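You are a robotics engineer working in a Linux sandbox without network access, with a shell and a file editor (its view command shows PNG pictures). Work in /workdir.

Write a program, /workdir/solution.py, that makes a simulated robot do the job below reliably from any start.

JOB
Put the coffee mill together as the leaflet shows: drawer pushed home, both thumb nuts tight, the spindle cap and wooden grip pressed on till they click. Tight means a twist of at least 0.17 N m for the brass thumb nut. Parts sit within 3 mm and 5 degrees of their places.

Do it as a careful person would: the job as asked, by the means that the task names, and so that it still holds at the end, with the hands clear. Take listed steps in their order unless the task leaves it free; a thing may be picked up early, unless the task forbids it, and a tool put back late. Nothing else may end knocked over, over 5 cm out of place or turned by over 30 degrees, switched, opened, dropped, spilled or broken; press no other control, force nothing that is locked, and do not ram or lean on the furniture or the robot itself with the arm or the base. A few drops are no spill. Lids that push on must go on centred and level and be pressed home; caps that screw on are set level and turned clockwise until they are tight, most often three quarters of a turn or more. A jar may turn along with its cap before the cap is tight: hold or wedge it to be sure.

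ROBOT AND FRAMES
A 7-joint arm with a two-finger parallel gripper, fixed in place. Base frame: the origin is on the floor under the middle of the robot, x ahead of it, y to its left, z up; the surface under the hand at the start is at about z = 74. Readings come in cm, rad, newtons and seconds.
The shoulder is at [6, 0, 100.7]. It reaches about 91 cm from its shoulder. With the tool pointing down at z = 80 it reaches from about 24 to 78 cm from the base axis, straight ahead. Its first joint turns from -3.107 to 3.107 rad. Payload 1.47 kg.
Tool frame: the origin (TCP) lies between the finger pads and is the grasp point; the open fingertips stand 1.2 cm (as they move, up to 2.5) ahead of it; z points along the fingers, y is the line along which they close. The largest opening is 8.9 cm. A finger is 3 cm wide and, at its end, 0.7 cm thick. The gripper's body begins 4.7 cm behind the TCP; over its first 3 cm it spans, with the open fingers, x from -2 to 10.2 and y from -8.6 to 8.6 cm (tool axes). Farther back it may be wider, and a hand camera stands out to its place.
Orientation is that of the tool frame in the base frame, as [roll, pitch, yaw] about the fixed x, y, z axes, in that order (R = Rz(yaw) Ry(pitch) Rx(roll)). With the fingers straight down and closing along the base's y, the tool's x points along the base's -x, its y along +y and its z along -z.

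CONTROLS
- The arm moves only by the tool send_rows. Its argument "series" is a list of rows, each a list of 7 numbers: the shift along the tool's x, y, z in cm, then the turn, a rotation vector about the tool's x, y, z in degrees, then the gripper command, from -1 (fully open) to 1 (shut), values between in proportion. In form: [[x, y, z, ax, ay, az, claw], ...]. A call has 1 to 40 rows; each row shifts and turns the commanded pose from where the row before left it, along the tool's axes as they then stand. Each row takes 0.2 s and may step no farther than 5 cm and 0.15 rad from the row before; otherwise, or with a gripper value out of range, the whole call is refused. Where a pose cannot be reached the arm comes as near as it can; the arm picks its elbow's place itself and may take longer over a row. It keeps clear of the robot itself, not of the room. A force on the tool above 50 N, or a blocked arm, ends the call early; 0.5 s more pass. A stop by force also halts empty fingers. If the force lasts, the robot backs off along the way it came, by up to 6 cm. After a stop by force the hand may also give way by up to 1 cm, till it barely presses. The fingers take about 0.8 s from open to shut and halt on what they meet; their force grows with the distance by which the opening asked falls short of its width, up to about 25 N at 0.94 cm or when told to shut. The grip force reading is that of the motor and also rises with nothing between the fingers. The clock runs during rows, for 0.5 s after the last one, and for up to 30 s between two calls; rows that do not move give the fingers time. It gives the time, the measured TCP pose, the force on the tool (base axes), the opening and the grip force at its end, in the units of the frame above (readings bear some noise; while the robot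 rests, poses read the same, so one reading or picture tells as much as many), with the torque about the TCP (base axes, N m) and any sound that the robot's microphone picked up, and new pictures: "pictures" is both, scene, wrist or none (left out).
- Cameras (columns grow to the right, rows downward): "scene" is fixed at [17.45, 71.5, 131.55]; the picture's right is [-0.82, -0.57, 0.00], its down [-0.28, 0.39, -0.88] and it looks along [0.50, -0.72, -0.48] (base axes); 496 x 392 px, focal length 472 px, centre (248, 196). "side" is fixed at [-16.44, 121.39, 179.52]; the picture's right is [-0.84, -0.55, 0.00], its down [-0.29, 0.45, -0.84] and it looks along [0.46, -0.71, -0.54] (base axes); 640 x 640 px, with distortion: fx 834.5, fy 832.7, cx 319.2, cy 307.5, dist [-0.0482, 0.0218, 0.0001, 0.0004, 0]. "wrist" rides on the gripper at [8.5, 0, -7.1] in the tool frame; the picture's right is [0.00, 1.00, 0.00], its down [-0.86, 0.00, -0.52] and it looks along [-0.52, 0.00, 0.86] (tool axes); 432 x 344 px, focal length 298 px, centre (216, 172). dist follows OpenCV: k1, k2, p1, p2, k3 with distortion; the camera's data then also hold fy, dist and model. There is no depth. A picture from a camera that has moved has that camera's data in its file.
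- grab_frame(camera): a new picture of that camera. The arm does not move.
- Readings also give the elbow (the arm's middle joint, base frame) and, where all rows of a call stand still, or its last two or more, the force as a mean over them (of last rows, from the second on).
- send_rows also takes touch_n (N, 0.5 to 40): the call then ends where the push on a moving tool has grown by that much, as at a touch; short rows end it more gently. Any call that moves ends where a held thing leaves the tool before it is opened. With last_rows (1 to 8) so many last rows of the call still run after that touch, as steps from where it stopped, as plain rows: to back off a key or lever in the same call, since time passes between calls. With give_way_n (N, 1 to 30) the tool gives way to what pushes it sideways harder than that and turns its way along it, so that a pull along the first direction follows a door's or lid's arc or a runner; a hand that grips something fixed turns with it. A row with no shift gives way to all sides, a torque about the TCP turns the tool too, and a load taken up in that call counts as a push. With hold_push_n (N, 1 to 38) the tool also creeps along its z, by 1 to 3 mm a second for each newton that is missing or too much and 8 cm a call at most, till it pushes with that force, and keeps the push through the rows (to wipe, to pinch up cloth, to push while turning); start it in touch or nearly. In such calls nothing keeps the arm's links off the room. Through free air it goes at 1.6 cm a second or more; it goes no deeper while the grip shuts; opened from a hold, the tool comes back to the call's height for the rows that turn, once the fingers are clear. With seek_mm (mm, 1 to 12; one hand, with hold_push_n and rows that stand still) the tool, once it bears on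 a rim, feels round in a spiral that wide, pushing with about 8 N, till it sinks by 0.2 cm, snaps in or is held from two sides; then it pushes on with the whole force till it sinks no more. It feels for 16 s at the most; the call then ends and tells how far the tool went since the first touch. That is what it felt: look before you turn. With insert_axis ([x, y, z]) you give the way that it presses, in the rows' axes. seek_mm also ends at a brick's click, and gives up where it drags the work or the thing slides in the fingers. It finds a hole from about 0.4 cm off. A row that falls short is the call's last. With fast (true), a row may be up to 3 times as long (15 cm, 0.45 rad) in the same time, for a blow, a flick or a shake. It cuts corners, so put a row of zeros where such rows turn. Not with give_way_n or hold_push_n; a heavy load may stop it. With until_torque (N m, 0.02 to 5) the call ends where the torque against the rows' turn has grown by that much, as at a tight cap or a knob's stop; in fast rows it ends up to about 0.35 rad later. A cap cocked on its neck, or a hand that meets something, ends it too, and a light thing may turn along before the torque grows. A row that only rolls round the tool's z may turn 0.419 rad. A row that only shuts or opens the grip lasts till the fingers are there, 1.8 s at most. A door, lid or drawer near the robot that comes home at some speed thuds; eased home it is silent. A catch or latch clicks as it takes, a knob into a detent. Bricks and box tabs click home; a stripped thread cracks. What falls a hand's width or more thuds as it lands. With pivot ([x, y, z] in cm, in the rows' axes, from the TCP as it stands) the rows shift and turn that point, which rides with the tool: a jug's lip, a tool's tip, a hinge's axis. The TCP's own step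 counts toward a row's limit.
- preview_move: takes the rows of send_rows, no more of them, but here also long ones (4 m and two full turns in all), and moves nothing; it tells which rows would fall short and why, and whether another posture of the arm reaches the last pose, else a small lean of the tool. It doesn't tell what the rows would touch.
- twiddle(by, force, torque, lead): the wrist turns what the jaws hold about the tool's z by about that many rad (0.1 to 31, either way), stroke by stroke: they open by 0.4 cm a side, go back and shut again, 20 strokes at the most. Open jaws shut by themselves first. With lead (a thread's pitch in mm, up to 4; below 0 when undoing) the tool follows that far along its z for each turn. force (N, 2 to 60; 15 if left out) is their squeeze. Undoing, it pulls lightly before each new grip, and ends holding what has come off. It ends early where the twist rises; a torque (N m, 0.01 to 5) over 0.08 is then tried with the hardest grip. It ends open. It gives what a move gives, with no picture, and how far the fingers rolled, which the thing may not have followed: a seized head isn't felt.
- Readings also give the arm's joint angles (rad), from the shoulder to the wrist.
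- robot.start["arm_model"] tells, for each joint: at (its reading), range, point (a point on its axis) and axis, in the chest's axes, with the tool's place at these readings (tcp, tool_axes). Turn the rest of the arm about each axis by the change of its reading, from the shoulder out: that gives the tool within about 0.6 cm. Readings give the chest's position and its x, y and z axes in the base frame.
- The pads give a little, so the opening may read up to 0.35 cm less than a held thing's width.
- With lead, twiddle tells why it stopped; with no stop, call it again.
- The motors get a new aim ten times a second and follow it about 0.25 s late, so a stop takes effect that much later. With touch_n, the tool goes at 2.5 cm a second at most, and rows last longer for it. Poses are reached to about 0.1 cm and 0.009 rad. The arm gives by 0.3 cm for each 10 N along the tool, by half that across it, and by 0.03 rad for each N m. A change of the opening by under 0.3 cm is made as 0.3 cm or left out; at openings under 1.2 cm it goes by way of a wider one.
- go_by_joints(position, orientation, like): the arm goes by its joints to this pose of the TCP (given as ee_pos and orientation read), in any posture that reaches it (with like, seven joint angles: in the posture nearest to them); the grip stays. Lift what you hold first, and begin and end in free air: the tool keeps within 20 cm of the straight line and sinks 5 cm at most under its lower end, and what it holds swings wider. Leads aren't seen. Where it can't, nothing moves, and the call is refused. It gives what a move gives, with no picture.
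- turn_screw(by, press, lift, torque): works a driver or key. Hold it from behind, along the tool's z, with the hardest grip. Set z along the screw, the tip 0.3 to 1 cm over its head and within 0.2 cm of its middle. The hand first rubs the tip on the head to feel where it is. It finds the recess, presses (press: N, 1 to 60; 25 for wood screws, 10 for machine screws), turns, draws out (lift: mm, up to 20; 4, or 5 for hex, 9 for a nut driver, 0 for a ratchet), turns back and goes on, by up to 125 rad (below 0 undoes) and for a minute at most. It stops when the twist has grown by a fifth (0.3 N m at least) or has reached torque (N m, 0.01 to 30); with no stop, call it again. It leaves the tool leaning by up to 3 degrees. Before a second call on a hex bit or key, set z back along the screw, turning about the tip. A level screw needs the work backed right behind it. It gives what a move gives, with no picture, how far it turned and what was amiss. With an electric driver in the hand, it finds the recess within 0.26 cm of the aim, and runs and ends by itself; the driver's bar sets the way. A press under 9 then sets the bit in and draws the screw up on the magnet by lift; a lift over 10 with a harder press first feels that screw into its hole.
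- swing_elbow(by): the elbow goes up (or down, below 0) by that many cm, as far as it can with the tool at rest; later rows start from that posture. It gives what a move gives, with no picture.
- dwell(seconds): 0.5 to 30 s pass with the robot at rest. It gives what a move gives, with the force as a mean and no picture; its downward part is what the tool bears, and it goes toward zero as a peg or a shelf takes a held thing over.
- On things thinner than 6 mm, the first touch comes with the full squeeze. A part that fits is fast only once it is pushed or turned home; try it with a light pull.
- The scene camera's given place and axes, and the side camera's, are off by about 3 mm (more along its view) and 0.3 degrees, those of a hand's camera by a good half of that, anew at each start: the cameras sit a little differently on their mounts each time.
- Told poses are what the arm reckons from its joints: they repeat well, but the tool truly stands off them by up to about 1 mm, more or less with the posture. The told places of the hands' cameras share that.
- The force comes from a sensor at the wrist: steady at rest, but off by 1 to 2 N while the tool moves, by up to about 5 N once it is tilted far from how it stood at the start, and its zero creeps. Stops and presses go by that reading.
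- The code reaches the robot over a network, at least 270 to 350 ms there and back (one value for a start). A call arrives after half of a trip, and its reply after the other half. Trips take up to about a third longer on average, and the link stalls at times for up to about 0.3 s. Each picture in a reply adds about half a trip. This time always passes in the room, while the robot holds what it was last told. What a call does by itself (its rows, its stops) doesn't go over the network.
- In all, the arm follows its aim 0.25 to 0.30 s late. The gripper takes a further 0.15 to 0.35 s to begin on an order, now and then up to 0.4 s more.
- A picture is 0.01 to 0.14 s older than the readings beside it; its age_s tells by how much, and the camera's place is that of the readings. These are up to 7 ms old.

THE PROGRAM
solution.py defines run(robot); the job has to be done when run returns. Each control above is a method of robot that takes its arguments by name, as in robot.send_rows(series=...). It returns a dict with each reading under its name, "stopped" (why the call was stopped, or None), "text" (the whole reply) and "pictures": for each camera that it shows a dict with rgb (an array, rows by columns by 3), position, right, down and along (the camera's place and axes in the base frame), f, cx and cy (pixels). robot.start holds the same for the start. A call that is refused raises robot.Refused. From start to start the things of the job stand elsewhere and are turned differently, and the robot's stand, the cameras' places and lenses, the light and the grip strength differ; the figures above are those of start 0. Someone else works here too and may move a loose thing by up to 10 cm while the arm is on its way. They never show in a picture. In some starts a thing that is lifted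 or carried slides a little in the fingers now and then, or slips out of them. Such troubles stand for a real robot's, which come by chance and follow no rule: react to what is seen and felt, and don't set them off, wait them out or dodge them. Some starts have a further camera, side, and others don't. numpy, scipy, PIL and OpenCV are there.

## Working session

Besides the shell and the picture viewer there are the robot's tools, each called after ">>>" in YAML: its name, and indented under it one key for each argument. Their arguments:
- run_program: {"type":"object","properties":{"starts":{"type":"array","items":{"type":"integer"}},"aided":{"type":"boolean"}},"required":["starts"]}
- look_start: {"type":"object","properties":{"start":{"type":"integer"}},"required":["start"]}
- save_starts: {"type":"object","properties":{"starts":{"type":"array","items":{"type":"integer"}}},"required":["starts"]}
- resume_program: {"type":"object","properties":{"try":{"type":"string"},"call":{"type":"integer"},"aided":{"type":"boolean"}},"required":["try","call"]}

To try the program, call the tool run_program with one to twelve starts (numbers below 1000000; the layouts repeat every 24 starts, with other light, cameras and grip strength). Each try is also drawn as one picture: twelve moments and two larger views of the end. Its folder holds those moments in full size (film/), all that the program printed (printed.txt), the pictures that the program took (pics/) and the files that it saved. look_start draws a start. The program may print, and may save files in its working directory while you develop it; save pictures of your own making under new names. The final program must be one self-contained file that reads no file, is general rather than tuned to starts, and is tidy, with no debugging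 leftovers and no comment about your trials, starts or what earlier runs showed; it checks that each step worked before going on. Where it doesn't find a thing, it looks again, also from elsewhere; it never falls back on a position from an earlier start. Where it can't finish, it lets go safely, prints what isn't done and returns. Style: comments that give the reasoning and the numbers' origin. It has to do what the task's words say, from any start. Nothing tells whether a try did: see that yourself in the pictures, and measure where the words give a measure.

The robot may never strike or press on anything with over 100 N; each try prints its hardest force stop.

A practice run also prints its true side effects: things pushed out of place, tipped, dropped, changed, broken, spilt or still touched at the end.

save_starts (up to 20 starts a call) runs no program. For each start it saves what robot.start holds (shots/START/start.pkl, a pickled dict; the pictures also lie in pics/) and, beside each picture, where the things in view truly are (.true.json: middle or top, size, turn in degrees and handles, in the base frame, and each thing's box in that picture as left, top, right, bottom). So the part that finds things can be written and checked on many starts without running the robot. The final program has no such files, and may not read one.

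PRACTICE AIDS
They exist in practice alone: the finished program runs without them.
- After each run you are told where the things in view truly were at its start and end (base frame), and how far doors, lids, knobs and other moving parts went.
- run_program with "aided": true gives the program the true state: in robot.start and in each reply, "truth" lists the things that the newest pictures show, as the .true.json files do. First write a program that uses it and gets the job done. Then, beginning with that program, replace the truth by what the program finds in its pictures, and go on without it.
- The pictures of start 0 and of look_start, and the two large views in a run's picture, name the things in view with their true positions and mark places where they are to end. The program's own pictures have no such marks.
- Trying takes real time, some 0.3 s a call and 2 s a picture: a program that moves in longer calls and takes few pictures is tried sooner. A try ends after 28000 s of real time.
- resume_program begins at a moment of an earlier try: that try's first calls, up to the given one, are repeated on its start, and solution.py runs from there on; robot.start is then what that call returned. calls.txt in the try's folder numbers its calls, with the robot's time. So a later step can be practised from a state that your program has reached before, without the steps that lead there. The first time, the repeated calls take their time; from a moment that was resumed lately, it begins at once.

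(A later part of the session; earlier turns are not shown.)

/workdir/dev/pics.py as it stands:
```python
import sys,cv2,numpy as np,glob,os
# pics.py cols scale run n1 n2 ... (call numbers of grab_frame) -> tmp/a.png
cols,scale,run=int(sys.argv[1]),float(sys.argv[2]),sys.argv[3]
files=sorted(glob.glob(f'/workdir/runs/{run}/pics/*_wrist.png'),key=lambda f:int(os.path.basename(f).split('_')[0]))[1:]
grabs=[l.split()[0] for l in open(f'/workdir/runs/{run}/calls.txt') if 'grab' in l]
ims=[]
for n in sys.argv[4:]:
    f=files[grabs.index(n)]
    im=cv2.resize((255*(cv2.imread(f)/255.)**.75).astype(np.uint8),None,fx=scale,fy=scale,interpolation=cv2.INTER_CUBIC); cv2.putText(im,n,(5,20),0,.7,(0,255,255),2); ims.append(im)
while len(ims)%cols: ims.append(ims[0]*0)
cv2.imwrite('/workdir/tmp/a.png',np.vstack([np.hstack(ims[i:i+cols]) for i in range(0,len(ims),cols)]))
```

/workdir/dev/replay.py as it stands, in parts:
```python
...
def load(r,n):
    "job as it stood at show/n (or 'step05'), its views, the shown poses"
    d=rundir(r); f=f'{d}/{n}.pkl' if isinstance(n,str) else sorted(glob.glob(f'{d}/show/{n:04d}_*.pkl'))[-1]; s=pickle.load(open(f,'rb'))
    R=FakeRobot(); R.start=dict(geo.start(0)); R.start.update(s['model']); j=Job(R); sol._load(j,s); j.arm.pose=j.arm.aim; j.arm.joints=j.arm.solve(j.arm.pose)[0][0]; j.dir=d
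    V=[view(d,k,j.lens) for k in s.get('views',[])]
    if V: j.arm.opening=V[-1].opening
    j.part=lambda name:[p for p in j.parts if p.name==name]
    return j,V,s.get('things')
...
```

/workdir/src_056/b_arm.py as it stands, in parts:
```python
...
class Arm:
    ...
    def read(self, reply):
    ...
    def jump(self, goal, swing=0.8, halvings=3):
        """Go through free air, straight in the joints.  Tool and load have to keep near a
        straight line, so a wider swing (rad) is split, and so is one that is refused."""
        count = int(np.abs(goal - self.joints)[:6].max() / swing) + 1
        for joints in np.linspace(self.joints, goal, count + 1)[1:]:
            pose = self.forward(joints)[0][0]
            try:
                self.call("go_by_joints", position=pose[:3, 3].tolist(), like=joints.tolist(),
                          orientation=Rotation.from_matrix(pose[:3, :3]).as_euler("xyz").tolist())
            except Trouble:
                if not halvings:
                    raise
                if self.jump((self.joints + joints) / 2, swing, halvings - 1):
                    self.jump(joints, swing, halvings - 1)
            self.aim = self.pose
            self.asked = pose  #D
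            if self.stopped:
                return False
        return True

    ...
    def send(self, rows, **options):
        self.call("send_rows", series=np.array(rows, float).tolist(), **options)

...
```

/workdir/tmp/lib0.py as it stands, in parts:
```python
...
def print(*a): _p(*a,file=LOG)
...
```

View /workdir/tmp/a.png

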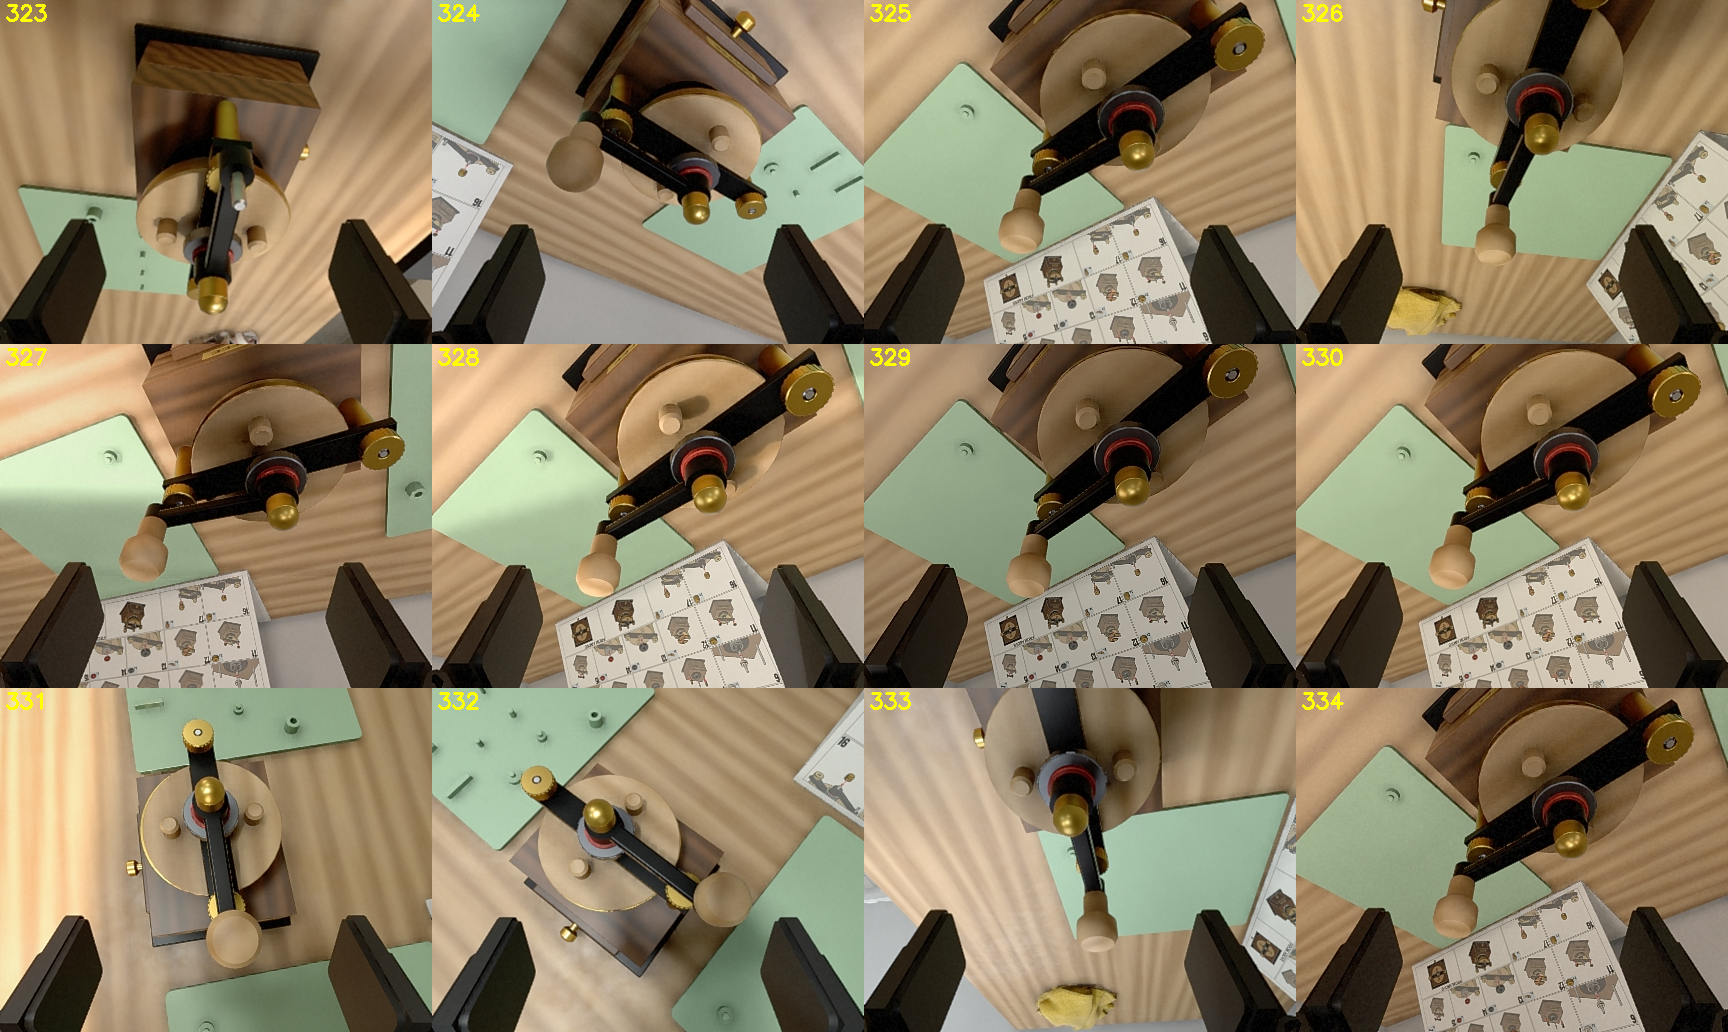

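View /workdir/runs/056_start323/film.png

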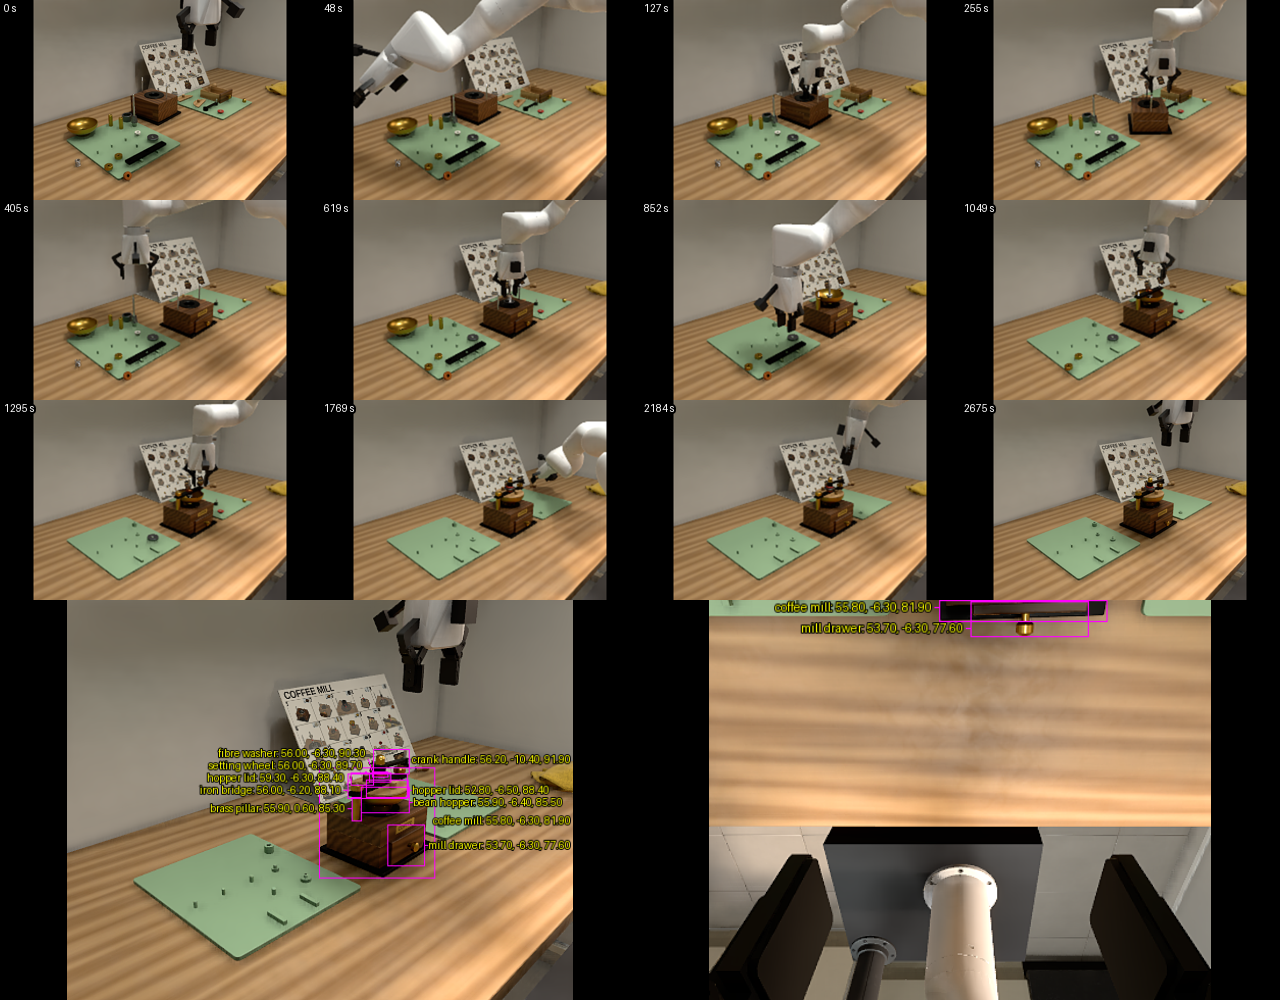

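```bash
cd /workdir; export OMP_NUM_THREADS=1 OPENBLAS_NUM_THREADS=1; awk '$2>1690 && $2<1880' runs/056_start323/calls.txt | tr '\n' ';' | sed 's/ s / /g; s/go_by_joints/go/g; s/send_rows/rows/g; s/grab_frame/PIC/g'; echo; G=$(awk '$2>1735 && $2<1870 && /grab/{print $1}' runs/056_start323/calls.txt | head -16); python dev/pics.py 4 1 056_start323 $G
```

```text
874 1692.5 go;875 1692.9 PIC;876 1696.6 go;877 1697.0 PIC;878 1699.8 rows;879 1702.7 go;880 1703.1 PIC;881 1706.3 rows;882 1708.6 rows;883 1710.2 rows;884 1712.4 rows;885 1712.8 PIC;886 1715.1 go;887 1716.5 go;888 1716.9 PIC;889 1719.3 rows;890 1722.7 rows;891 1724.9 rows;892 1727.1 rows;893 1728.6 rows;894 1730.3 rows;895 1731.7 rows;896 1733.3 go;897 1735.3 rows;898 1735.7 PIC;899 1738.7 go;900 1739.1 PIC;901 1741.7 rows;902 1744.8 go;903 1747.2 rows;904 1749.8 rows;905 1751.6 rows;906 1753.4 rows;907 1756.8 rows;908 1760.1 rows;909 1761.7 rows;910 1763.1 rows;911 1764.9 go;912 1766.6 go;913 1768.7 rows;914 1769.1 PIC;915 1771.2 go;916 1773.2 go;917 1775.1 go;918 1775.5 PIC;919 1778.3 go;920 1780.2 go;921 1780.6 PIC;922 1783.3 go;923 1783.7 PIC;924 1786.6 go;925 1787.0 PIC;926 1800.9 rows;927 1803.1 go;928 1805.1 go;929 1805.5 PIC;930 1808.8 rows;931 1810.8 rows;932 1812.3 rows;933 1814.0 rows;934 1815.8 rows;935 1817.7 rows;936 1819.4 rows;937 1820.9 rows;938 1823.0 go;939 1824.9 go;940 1826.7 rows;941 1827.0 PIC;942 1829.8 go;943 1831.1 go;944 1831.5 PIC;945 1833.5 go;946 1836.1 go;947 1836.5 PIC;948 1838.8 go;949 1839.2 PIC;950 1842.3 go;951 1842.7 PIC;952 1846.4 go;953 1848.9 go;954 1849.3 PIC;955 1851.7 go;956 1854.4 go;957 1854.8 PIC;958 1861.2 go;959 1861.6 PIC;960 1867.5 go;961 1870.2 go;962 1870.6 PIC;963 1872.0 go;964 1872.4 PIC;965 1875.7 go;966 1878.3 go;967 1878.8 PIC;
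```

View /workdir/tmp/a.png

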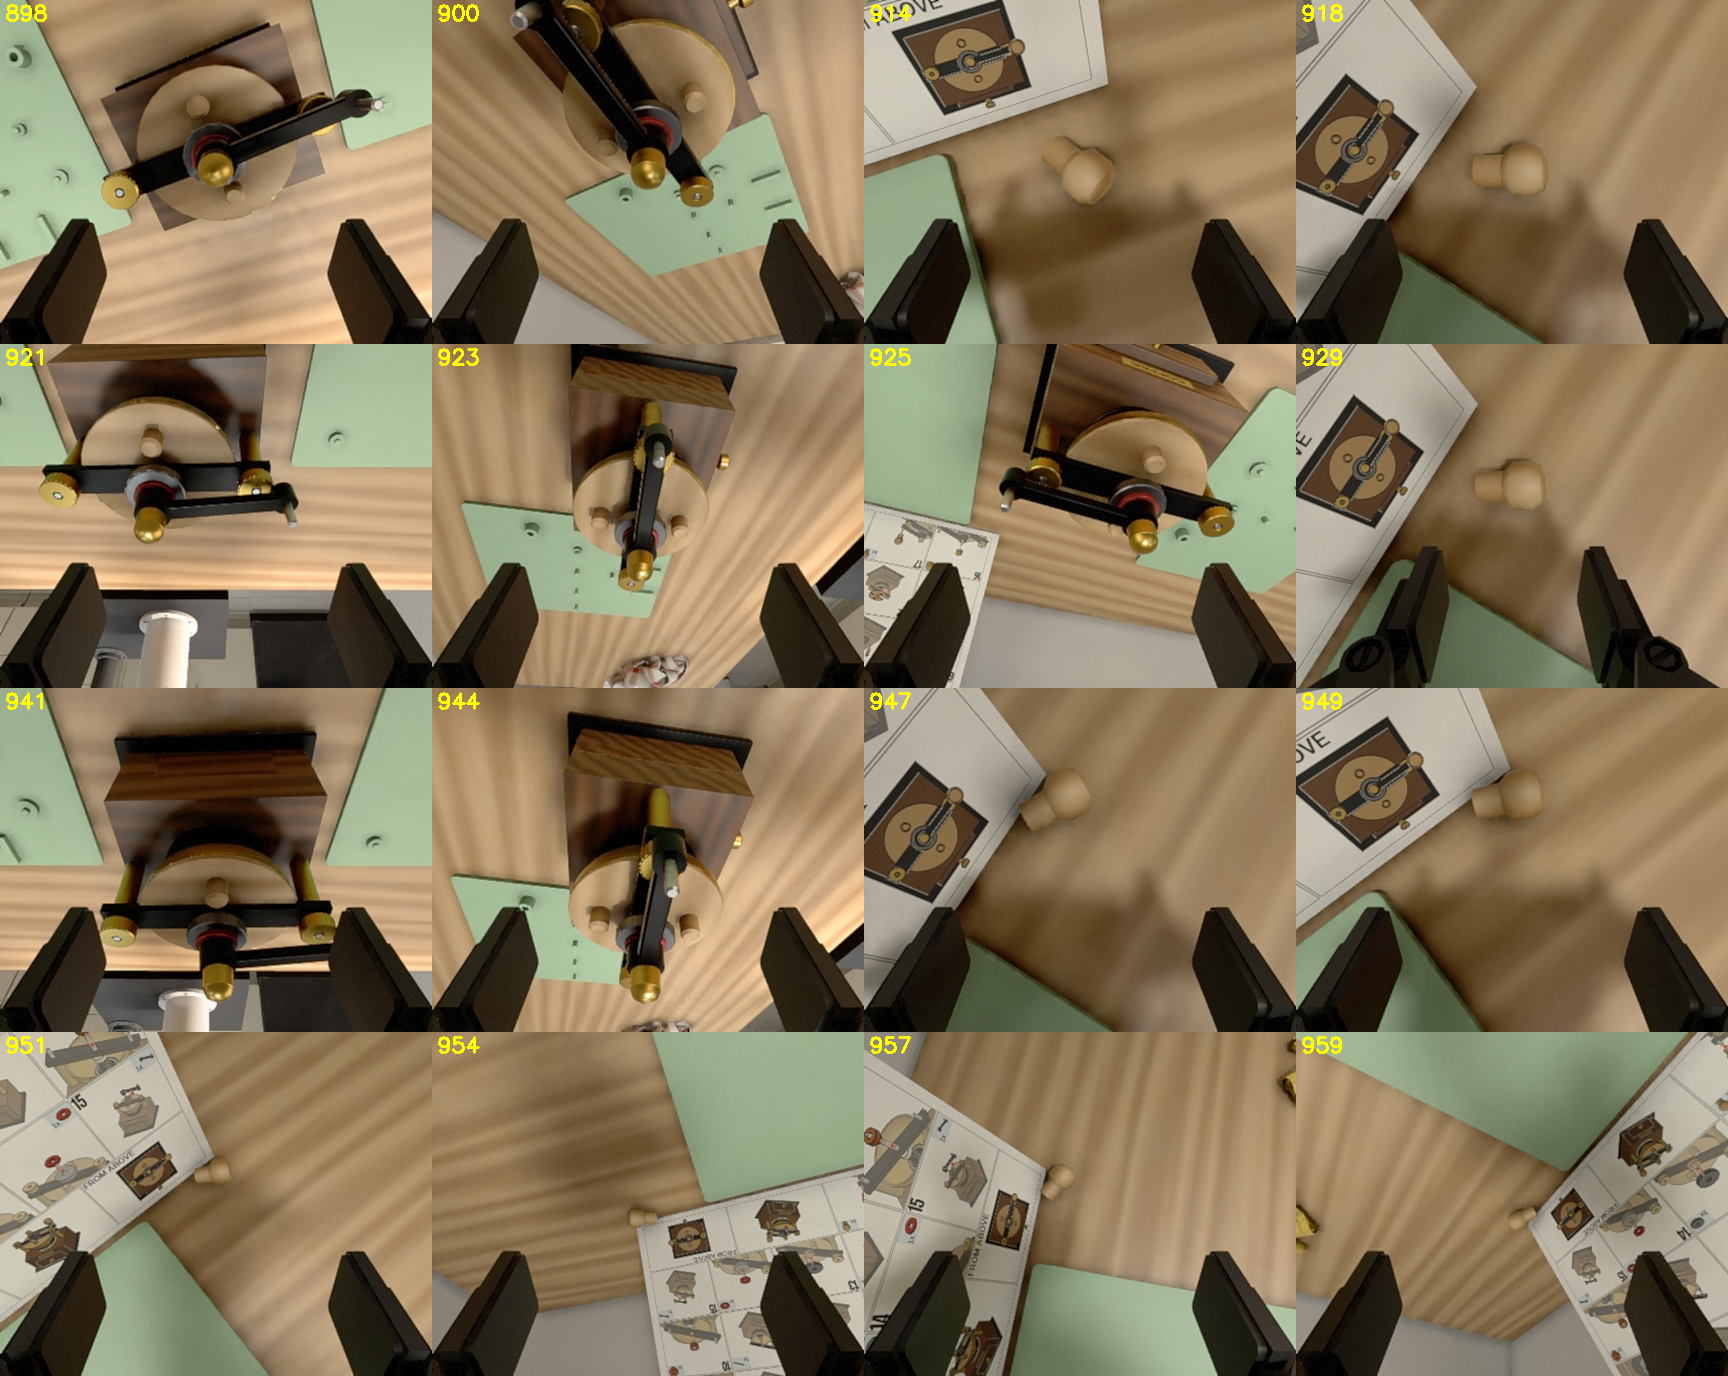

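```bash
cd /workdir; export OMP_NUM_THREADS=1 OPENBLAS_NUM_THREADS=1; grep -H -E " grip [0-9.]+ (4\.0|4\.7|1\.95|1\.2|1\.5|1\.4|2\.55|2\.6|0\.4)[0-9]* " runs/0[3-5]*/log.txt | grep -v " 1.41 \| 0.48 " | cut -c1-110 | tail -30; python - <<'E'
import json,glob,os,numpy as np
run='056_start323'
files=sorted(glob.glob(f'/workdir/runs/{run}/pics/*_wrist.png'),key=lambda f:int(os.path.basename(f).split('_')[0]))[1:]
grabs=[l.split()[0] for l in open(f'/workdir/runs/{run}/calls.txt') if 'grab' in l]
for n,px in (('914',(1080-864,170)),('918',(1512-1296,170)),('929',(1512-1296,486-344)),('947',(1058-864,798-688)),('949',(1510-1296,797-688))):
    d=json.load(open(files[grabs.index(n)].replace('.png','.json')))
    r=np.array(d['along'])+np.array(d['right'])*(px[0]-d['cx'])/d['f']+np.array(d['down'])*(px[1]-d['cy'])/d['f']
    p=np.array(d['position']); q=p+r*(75.3-p[2])/r[2]; print(n,q.round(1),np.hypot(q[0]-6,q[1]).round(1),np.round(d['along'],2),np.round(d['right'],2))
E
grep -h "confirm grip" runs/*start299/log.txt runs/*start275/log.txt runs/*start251/log.txt runs/*start227/log.txt 2>/dev/null | head -5; awk '$2>1350 && $2<3100 && /grab/{printf "%s@%d ",$1,$2}' runs/056_start328/calls.txt
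```

```text
runs/049_start285/log.txt:2106.2 #1133 grip 0.24 1.4 [-0.14 -0.05 -0.09]
runs/049_start285/log.txt:4104.9 #2277 grip 0.0 1.4 [ 0.07  0.07 -0.05]
runs/049_start285/log.txt:4637.7 #2580 grip 0.27 1.4 [-0.08  0.01 -0.12]
runs/049_start287/log.txt:2131.2 #1049 grip 4.01 4.0 [ 0.04 -0.01 -0.  ]
runs/049_start287/log.txt:2320.3 #1130 grip 3.91 4.0 [-0.01  0.02 -0.01]
runs/053_start294/log.txt:1426.3 #769 grip 3.96 4.0 [ 0.01 -0.03 -0.06]
runs/053_start300/log.txt:1322.5 #686 grip 4.01 4.0 [-0.01 -0.02  0.01]
runs/053_start300/log.txt:1630.3 #839 grip 4.01 4.0 [-0.09  0.    0.04]
runs/053_start301/log.txt:1349.9 #724 grip 3.93 4.0 [ 0.02 -0.03  0.03]
runs/053_start302/log.txt:1391.4 #766 grip 3.96 4.0 [-0.01  0.05 -0.  ]
runs/053_start303/log.txt:1416.4 #726 grip 3.96 4.0 [ 0.04 -0.02 -0.03]
runs/053_start304/log.txt:1303.2 #679 grip 4.0 4.0 [ 0.   -0.04  0.01]
runs/053_start305/log.txt:1449.1 #784 grip 4.02 4.0 [0.03 0.01 0.09]
runs/053_start306/log.txt:1270.6 #696 grip 4.0 4.0 [ 0.01 -0.03 -0.02]
runs/053_start307/log.txt:1275.6 #673 grip 4.0 4.0 [ 0.02 -0.03 -0.13]
runs/053_start308/log.txt:1556.7 #825 grip 3.96 4.0 [-0.06  0.07  0.11]
runs/053_start309/log.txt:1224.1 #671 grip 3.92 4.0 [ 0.06 -0.03 -0.  ]
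runs/053_start310/log.txt:1310.4 #680 grip 3.97 4.0 [ 0.09 -0.04  0.07]
runs/055_start311/log.txt:1583.4 #843 grip 4.0 4.0 [-0.06  0.   -0.07]
runs/055_start312/log.txt:1484.8 #752 grip 3.92 4.0 [-0.01 -0.04 -0.01]
runs/055_start313/log.txt:1593.8 #844 grip 4.0 4.0 [ 0.02 -0.1  -0.04]
runs/055_start314/log.txt:1315.3 #678 grip 3.91 4.0 [-0.09  0.01  0.03]
runs/055_start315/log.txt:1502.1 #800 grip 3.94 4.0 [-0.02 -0.08 -0.14]
runs/055_start316/log.txt:1528.5 #817 grip 3.99 4.0 [-0.    0.02 -0.01]
runs/055_start317/log.txt:1449.5 #758 grip 3.92 4.0 [-0.06 -0.02 -0.08]
runs/055_start318/log.txt:1322.0 #722 grip 3.96 4.0 [ 0.03 -0.04  0.02]
runs/055_start319/log.txt:1363.9 #707 grip 3.96 4.0 [-0.01 -0.03 -0.  ]
runs/055_start320/log.txt:1524.6 #799 grip 3.93 4.0 [-0.02 -0.05 -0.06]
runs/055_start321/log.txt:1299.0 #707 grip 3.97 4.0 [-0.01 -0.02 -0.1 ]
runs/055_start322/log.txt:1449.0 #769 grip 3.97 4.0 [0.03 0.05 0.01]
914 [ 75.2 -53.5  75.3] 87.5 [ 0.22 -0.08 -0.97] [-0.35 -0.94 -0.  ]
918 [ 75.2 -53.5  75.3] 87.5 [ 0.12 -0.21 -0.97] [-0.87 -0.5   0.  ]
929 [ 75.2 -53.5  75.3] 87.5 [ 0.07 -0.12 -0.99] [-0.87 -0.5  -0.  ]
947 [ 78.2 -55.9  75.3] 91.3 [ 0.12 -0.21 -0.97] [-0.87 -0.5   0.  ]
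949 [ 78.2 -55.7  75.3] 91.2 [ 0.18 -0.16 -0.97] [-0.64 -0.77  0.  ]
 103.5 #61 confirm grip [0.18, 0.32, 0.3] [80.97 27.19 77.24] 11
1981.5 #1088 confirm grip [0.52, 0.0, 0.53] [ 75.23 -53.24  75.32] 74
1994.8 #1096 confirm grip [0.11, 0.19, 0.23] [ 50.73 -16.53  76.58] 117
2093.4 #1132 confirm grip [0.21, 0.0, 0.61] [ 71.1  -51.21  75.34] 86
1793.6 #975 confirm grip [0.63, 0.0, 0.63] [ 75.22 -53.3   75.32] 74
749@1433 814@1574 827@1600 837@1618 839@1621 841@1624 843@1626 846@1631 851@1641 854@1647 859@1656 918@1783 973@1908 983@1930 995@1949 997@1952 1000@1958 1002@1961 1005@1966 1010@1975 1015@1982 1020@1991 1080@2120 1137@2246 1152@2277 1154@2280 1156@2282 1158@2285 1161@2290 1163@2292 1165@2295 1167@2298 1169@2301 1171@2303 1175@2328 1177@2331 1180@2336 1185@2346 1188@2350 1195@2363 1256@2491 1316@2619 1327@2641 1335@2656 1337@2659 1339@2662 1341@2665 1343@2668 1346@2675 1348@2679 1350@2683 1353@2687 1358@2697 1363@2704 1368@2714 1424@2834 1464@2923 1466@2927 1468@2932 1470@2935 1473@2942 1475@2944 1477@2947 1479@2950 1481@2953 1483@2956 1487@2961 1491@2966 1493@2988 1495@2992 1499@3003 1504@3014 1507@3019 1517@3038 1519@3040 1522@3044 1525@3048 1528@3053 1533@3062 1537@3067 1547@3086 1549@3089 1552@3094 1554@3098 
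```

View /workdir/runs/056_start328/film.png

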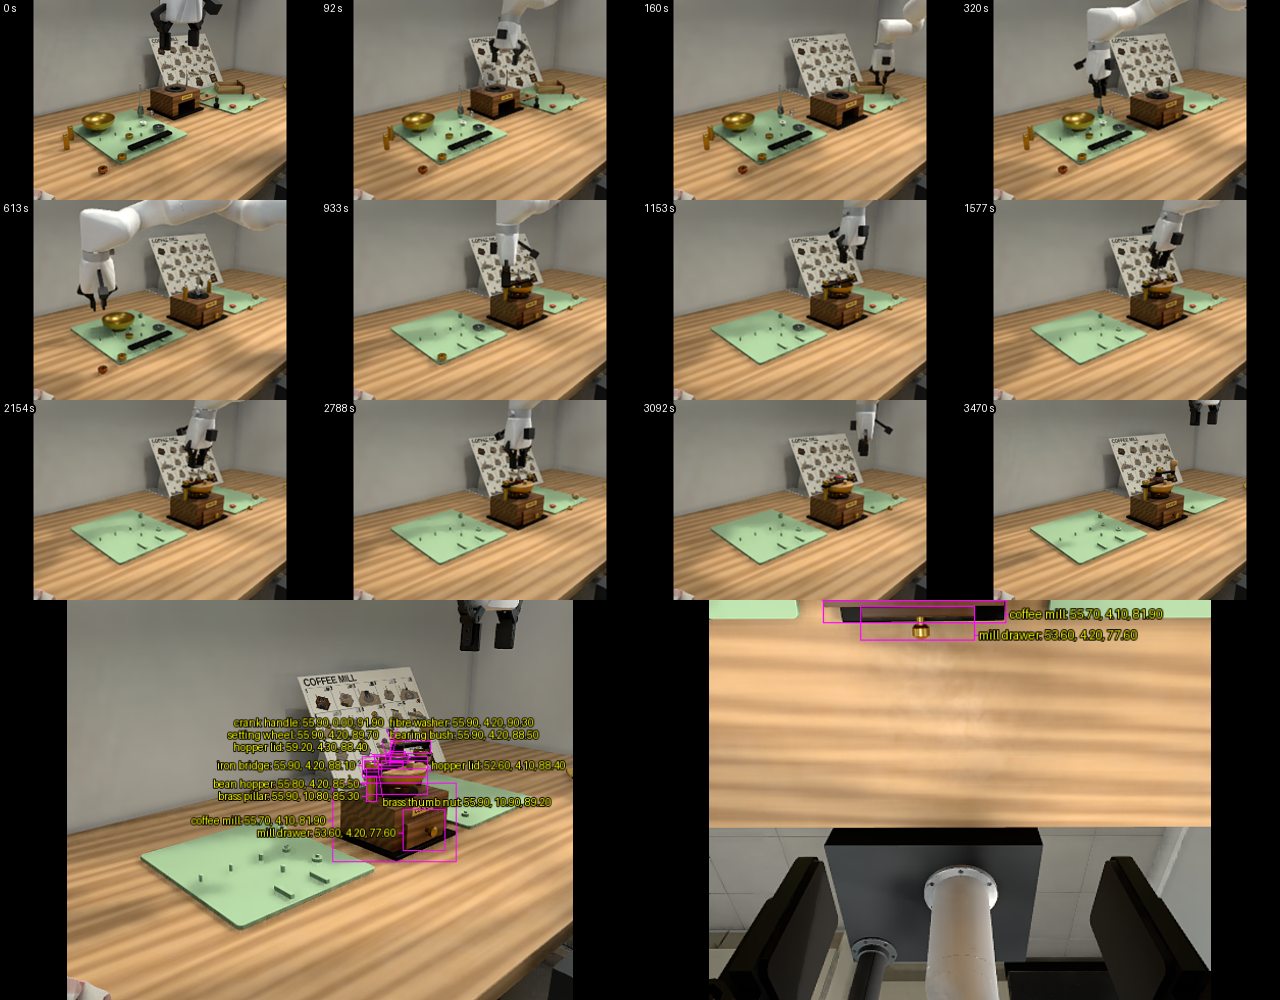

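```bash
cd /workdir; export OMP_NUM_THREADS=1 OPENBLAS_NUM_THREADS=1; for f in $(grep -l -E "confirm grip.*\[ 75\.[0-9]+ +-53\." runs/0[3-5]*/log.txt); do echo $f; awk '/===== grip/{p=1} p' $f | grep -E "confirm|plan |rake|nipped|drawn|# ?[0-9]+ grip |TROUBLE|put_down" | cut -c1-150 | head -9; done; python dev/pics.py 4 1 056_start328 749 814 827 859 918 973 1020 1080 1137 1195 1256 1316
```

```text
runs/037_start179/log.txt
1778.2 #944 confirm grip [0.58, 0.0, 0.59] [ 75.14 -53.23  75.02] 74
1778.2 #944 plan grip 24.0 None
1778.2 #944 TROUBLE the fingers can't get at the grip
1821.1 #962 confirm grip [0.64, 0.34, 0.64] [ 75.11 -53.2   75.09] 74
1821.1 #962 plan grip 24.0 None
1821.1 #962 TROUBLE the fingers can't get at the grip
1864.6 #981 confirm grip [0.62, 0.0, 0.63] [ 75.13 -53.22  75.03] 74
1864.6 #981 plan grip 24.0 None
1864.6 #981 TROUBLE the fingers can't get at the grip
runs/040_start203/log.txt
1618.8 #883 confirm grip [0.65, 0.0, 0.65] [ 75.23 -53.31  75.01] 74
1618.8 #883 plan grip 24.0 None
1618.8 #883 rake grip [inf, -17.6, -18.0, -12.8] 3.5 [ 73.41 -53.37  77.32] 50 [-3.46  2.    0.  ]
1648.7 #889 nipped 0.0 [-2.4 -0.3  2. ]
1677.2 #906 confirm grip [0.0, 0.0, 0.16] [ 72.54 -53.04  76.05] 89
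1702.8 #920 confirm grip [0.75, 0.0, 0.75] [ 77.1  -53.92  75.14] 75
1702.8 #920 plan grip 24.0 None
1702.8 #920 rake grip [inf, inf, inf, inf] 8.89 [ 76.26 -54.46  76.69] 50 [4. 0. 0.]
1702.8 #920 TROUBLE the fingers can't get at the grip
runs/040_start227/log.txt
1786.3 #931 confirm grip [0.67, 0.0, 0.67] [ 75.18 -53.34  75.14] 74
1786.3 #931 plan grip 24.0 None
1786.3 #931 rake grip [inf, -18.0, -15.8, -12.9] 5.5 [ 73.2  -53.45  77.12] 60 [-3.46  2.    0.  ]
1819.9 #938 nipped 2.71 [-2.5 -3.4 -1.7]
1848.5 #955 confirm grip [0.09, 0.0, 0.19] [ 74.86 -52.13  76.47] 164
1878.1 #971 confirm grip [0.65, 0.0, 0.66] [ 75.82 -53.91  75.12] 74
1878.1 #971 plan grip 24.0 None
1878.1 #971 rake grip [inf, inf, inf, inf] 8.89 [ 75.53 -54.77  76.66] 50 [4. 0. 0.]
1878.1 #971 TROUBLE the fingers can't get at the grip
runs/043_start227/log.txt
1786.2 #931 confirm grip [0.66, 0.0, 0.61] [ 75.12 -53.32  75.35] 74
1786.2 #931 plan grip 24.0 None
1786.2 #931 rake grip [8.2, 1.5, -0.9, inf] 8.89 [ 73.61 -52.63  76.92] 50 [-3.17  2.44  0.  ] [0.84] [[-0.65  1.42  0.    0.65 -0.89  0.35  1.09]]
1819.2 #935 nipped 4.01 [-1.2 -2.5 -2. ] [-0.7   1.43  0.17  0.63 -1.09  0.4   1.14]
1822.9 #936 drawn 4.01 [-0.7 -2.6 -1.8] [-0.67  1.18 -0.02  1.05 -1.27  0.26  1.5 ]
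1845.0 #950 confirm grip [0.15, 0.37, 0.68] [ 71.13 -51.45  75.36] 92
1845.0 #950 plan grip 24.0 None
1870.6 #956 grip 4.03 4.0 [-0.07 -0.11 -0.07]
1872.7 #958 put_down grip [ 38.   -48.    75.34] 82 0 23.4
runs/044_start251/log.txt
1793.6 #975 confirm grip [0.63, 0.0, 0.63] [ 75.22 -53.3   75.32] 74
1793.6 #975 plan grip 24.0 None
1793.6 #975 rake grip [9.6, 1.0, -0.6, inf] 8.89 [ 74.72 -52.91  76.84] 60 [-3.69  1.54  0.  ] [0.91] [[-0.66  1.52  0.    0.7  -0.   -0.12  0.  ]]
1828.1 #980 nipped 4.25 [-0.4 -0.7 -0.1] [-0.65  1.51 -0.01  0.71 -0.01 -0.13  0.02]
1831.8 #981 drawn 4.25 [-0.1 -0.6 -0.3] [-0.68  1.29  0.01  1.15 -0.03 -0.35  0.02]
1855.3 #996 confirm grip [0.41, 0.0, 0.68] [ 71.41 -51.42  75.34] 73
1855.3 #996 plan grip 24.0 None
1882.3 #1002 grip 4.06 4.0 [-0.05 -0.01  0.04]
1884.3 #1004 put_down grip [ 38.   -48.    75.35] 77 0 23.3
runs/048_start275/log.txt
1981.5 #1088 confirm grip [0.52, 0.0, 0.53] [ 75.23 -53.24  75.32] 74
1994.8 #1096 confirm grip [0.11, 0.19, 0.23] [ 50.73 -16.53  76.58] 117
2021.7 #1109 plan grip 24.0 None
2021.7 #1109 rake grip [inf, 4.5, -0.5, -2.7, -3.6]
2021.7 #1109 rake 8.89 [ 74.73 -52.85  76.84] 60 [-3.81  1.21  0.  ] [[-0.66  1.51  0.    0.71 -0.   -0.13  0.  ]]
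2067.7 #1116 nipped 4.25 [-0.3  0.6  3.1] [-0.65  1.52 -0.02  0.7   0.02 -0.13 -0.01]
2071.3 #1117 drawn 4.25 [ 2.1 -0.1  3.7] [-0.69  1.3   0.04  1.13 -0.02 -0.35 -0.03]
2093.4 #1132 confirm grip [0.21, 0.0, 0.61] [ 71.1  -51.21  75.34] 86
2093.4 #1132 plan grip 14.1 (1.7, 42, 42)
```

View /workdir/tmp/a.png

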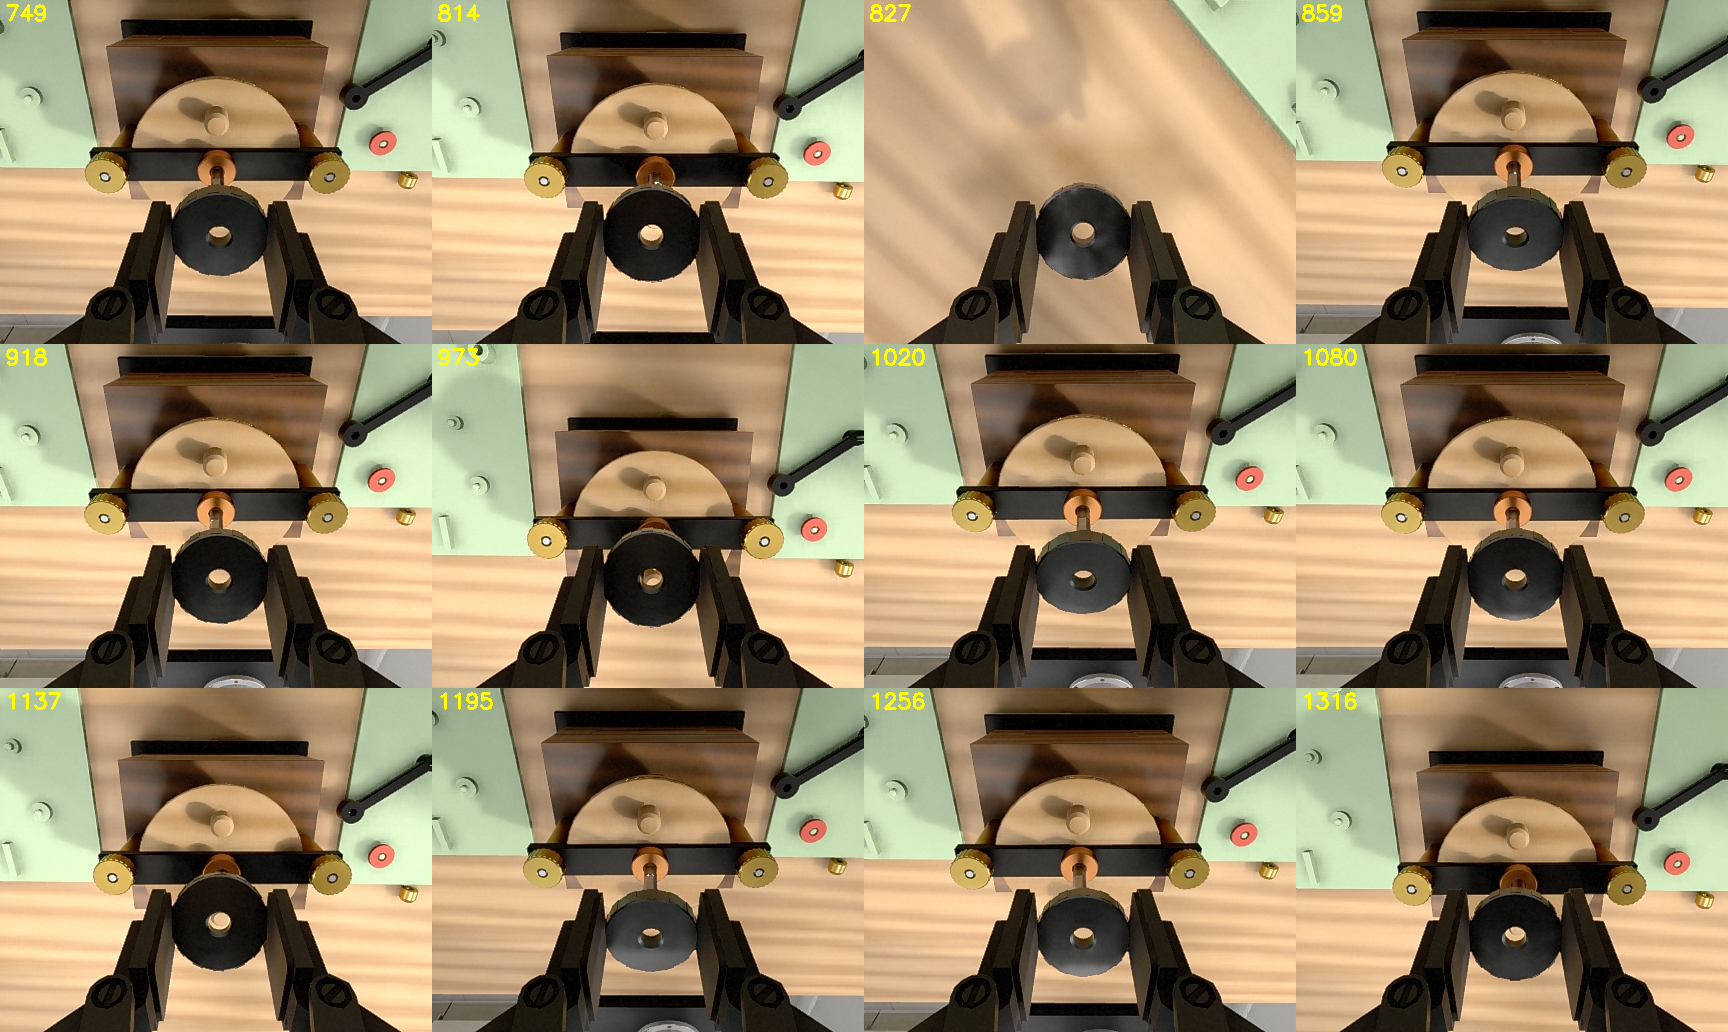

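```bash
cd /workdir; cat > tmp/wheel.py <<'E'
import glob,re
for f in sorted(glob.glob('runs/05[35]*/log.txt')):
    L=open(f).read().splitlines(); step=None; out={}
    last=None
    for l in L:
        m=re.search(r'===== (\w+)',l)
        if m: step=m.group(1); out.setdefault(step,dict(g=0,pecks=0,first=None,prev=last))
        if ' guide spindle' in l:
            v=re.findall(r'\[([^\]]*)\]',l); last=(step,v[0],v[1][:12])
            if step: 
                out[step]['g']+=1
                if out[step]['first'] is None and not out[step]['pecks']: out[step]['first']=v[0]+' | '+v[1][:12]
        if ' gate 19.3' in l and step: out[step]['pecks']+=1
    w=out.get('wheel')
    if w: print(f[5:17],'prev',w['prev'],'first',w['first'],'pecks',{k:out[k]['pecks'] for k in ('spring','collar','bridge','bush','wheel','washer','crank','cap') if k in out})
E
python tmp/wheel.py
```

```text
053_start294 prev ('bush', '0.48 0.48', ' 0.01 -0.03 ') first 0.66 0.66 | -0.01 -0.23  pecks {'spring': 1, 'collar': 1, 'bridge': 1, 'bush': 1, 'wheel': 1, 'washer': 1, 'crank': 1, 'cap': 1}
053_start300 prev ('bush', '0.58 0.58', '-0.   -0.02 ') first 0.67 0.66 | -0.03 -0.2   pecks {'spring': 1, 'collar': 1, 'bridge': 1, 'bush': 1, 'wheel': 1, 'washer': 1, 'crank': 1, 'cap': 2}
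053_start301 prev ('bush', '0.49 0.5 ', ' 0.03  0.02 ') first 0.55 0.5  |  0.09 -0.18  pecks {'spring': 1, 'collar': 1, 'bridge': 1, 'bush': 1, 'wheel': 1, 'washer': 1, 'crank': 1, 'cap': 1}
053_start302 prev ('bush', '0.57 0.55', '-0.06 -0.05 ') first 0.71 0.72 |  0.09 -0.18  pecks {'spring': 1, 'collar': 1, 'bridge': 1, 'bush': 1, 'wheel': 1, 'washer': 1, 'crank': 1, 'cap': 1}
053_start303 prev ('bush', '0.64 0.63', ' 0.02 -0.1  ') first 0.64 0.5  |  0.08 -0.32  pecks {'spring': 1, 'collar': 1, 'bridge': 1, 'bush': 1, 'wheel': 1, 'washer': 1, 'crank': 1, 'cap': 1}
053_start304 prev ('bush', '0.57 0.57', '-0.03 -0.13 ') first 0.48 0.44 | -0.02 -0.04  pecks {'spring': 1, 'collar': 1, 'bridge': 1, 'bush': 1, 'wheel': 1, 'washer': 1, 'crank': 1, 'cap': 1}
053_start305 prev ('bush', '0.5  0.51', '-0.12  0.1  ') first 0.36 0.43 | -0.05  0.05  pecks {'spring': 1, 'collar': 1, 'bridge': 1, 'bush': 1, 'wheel': 1, 'washer': 1, 'crank': 1, 'cap': 1}
053_start306 prev ('bush', '0.62 0.65', '-0.03 -0.01 ') first 0.67 0.67 |  0.01 -0.2   pecks {'spring': 1, 'collar': 1, 'bridge': 1, 'bush': 1, 'wheel': 1, 'washer': 1, 'crank': 1, 'cap': 3}
053_start307 prev ('bush', '0.45 0.47', ' 0.05 -0.11 ') first 0.59 0.49 |  0.08 -0.15  pecks {'spring': 1, 'collar': 1, 'bridge': 1, 'bush': 1, 'wheel': 1, 'washer': 1, 'crank': 1, 'cap': 1}
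053_start308 prev ('bush', '0.58 0.55', '-0.01 -0.1  ') first 0.5  0.45 |  0.03 -0.13  pecks {'spring': 1, 'collar': 1, 'bridge': 1, 'bush': 1, 'wheel': 1, 'washer': 1, 'crank': 1, 'cap': 1}
053_start309 prev ('bush', '0.51 0.5 ', ' 0.02 -0.03 ') first 0.63 0.51 |  0.2  -0.17  pecks {'spring': 1, 'collar': 1, 'bridge': 1, 'bush': 1, 'wheel': 1, 'washer': 1, 'crank': 1, 'cap': 1}
053_start310 prev ('bush', '0.45 0.45', '-0.02 -0.09 ') first 0.54 0.52 |  0.08 -0.2   pecks {'spring': 1, 'collar': 1, 'bridge': 1, 'bush': 1, 'wheel': 1, 'washer': 1, 'crank': 1, 'cap': 1}
055_start311 prev ('bush', '0.58 0.52', '-0.03 -0.08 ') first 0.52 0.56 | -0.07 -0.15  pecks {'spring': 1, 'collar': 1, 'bridge': 1, 'bush': 1, 'wheel': 1, 'washer': 1, 'crank': 1, 'cap': 1}
055_start312 prev ('bush', '0.54 0.54', ' 0.08 -0.06 ') first 0.6  0.66 | -0.13 -0.3   pecks {'spring': 1, 'collar': 1, 'bridge': 1, 'bush': 1, 'wheel': 1, 'washer': 1, 'crank': 1, 'cap': 1}
055_start313 prev ('bush', '0.5  0.51', ' 0.03 -0.05 ') first 0.4  0.39 | -0.04 -0.04  pecks {'spring': 2, 'collar': 1, 'bridge': 1, 'bush': 1, 'wheel': 1, 'washer': 1, 'crank': 1, 'cap': 4}
055_start314 prev ('bush', '0.54 0.48', ' 0.   -0.02 ') first 0.56 0.55 | -0.05  0.03  pecks {'spring': 1, 'collar': 1, 'bridge': 1, 'bush': 1, 'wheel': 1, 'washer': 1, 'crank': 1, 'cap': 1}
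055_start315 prev ('bush', '0.53 0.52', '-0.03 -0.06 ') first 0.54 0.55 | -0.14  0.09  pecks {'spring': 1, 'collar': 1, 'bridge': 1, 'bush': 1, 'wheel': 1, 'washer': 1, 'crank': 1, 'cap': 2}
055_start316 prev ('bush', '0.35 0.6 ', ' 0.06 -0.02 ') first 0.63 0.64 | -0.12 -0.32  pecks {'spring': 1, 'collar': 1, 'bridge': 2, 'bush': 1, 'wheel': 1, 'washer': 1, 'crank': 1, 'cap': 1}
055_start317 prev ('bush', '0.53 0.53', '-0.02 -0.02 ') first 0.64 0.51 | -0.18 -0.22  pecks {'spring': 1, 'collar': 1, 'bridge': 1, 'bush': 1, 'wheel': 1, 'washer': 1, 'crank': 1, 'cap': 1}
055_start318 prev ('bush', '0.57 0.57', '-0.02 -0.   ') first 0.49 0.5  | -0.15 -0.1   pecks {'spring': 1, 'collar': 1, 'bridge': 1, 'bush': 1, 'wheel': 1, 'washer': 1, 'crank': 1, 'cap': 1}
055_start319 prev ('bush', '0.62 0.59', '-0.07  0.01 ') first 0.53 0.44 | -0.09 -0.08  pecks {'spring': 1, 'collar': 1, 'bridge': 1, 'bush': 1, 'wheel': 1, 'washer': 1, 'crank': 1, 'cap': 1}
055_start320 prev ('bush', '0.62 0.63', ' 0.04 -0.03 ') first 0.51 | -0.17 -0.21  pecks {'spring': 1, 'collar': 1, 'bridge': 1, 'bush': 1, 'wheel': 1, 'washer': 1, 'crank': 1, 'cap': 1}
055_start321 prev ('bush', '0.52 0.51', ' 0.   -0.07 ') first 0.64 0.65 | -0.16 -0.22  pecks {'spring': 1, 'collar': 1, 'bridge': 1, 'bush': 1, 'wheel': 1, 'washer': 1, 'crank': 1, 'cap': 1}
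055_start322 prev ('bush', '0.57 0.57', '-0.   -0.04 ') first 0.48 0.43 | -0.11 -0.25  pecks {'spring': 1, 'collar': 1, 'bridge': 1, 'bush': 1, 'wheel': 1, 'washer': 1, 'crank': 1, 'cap': 1}
```

>>> save_starts:
  starts: [323,328]

```text
shots/323: start.pkl, pics/000_scene.true.json, pics/000_wrist.true.json, pics/000_side.true.json
shots/328: start.pkl, pics/000_scene.true.json, pics/000_wrist.true.json, pics/000_side.true.json
```

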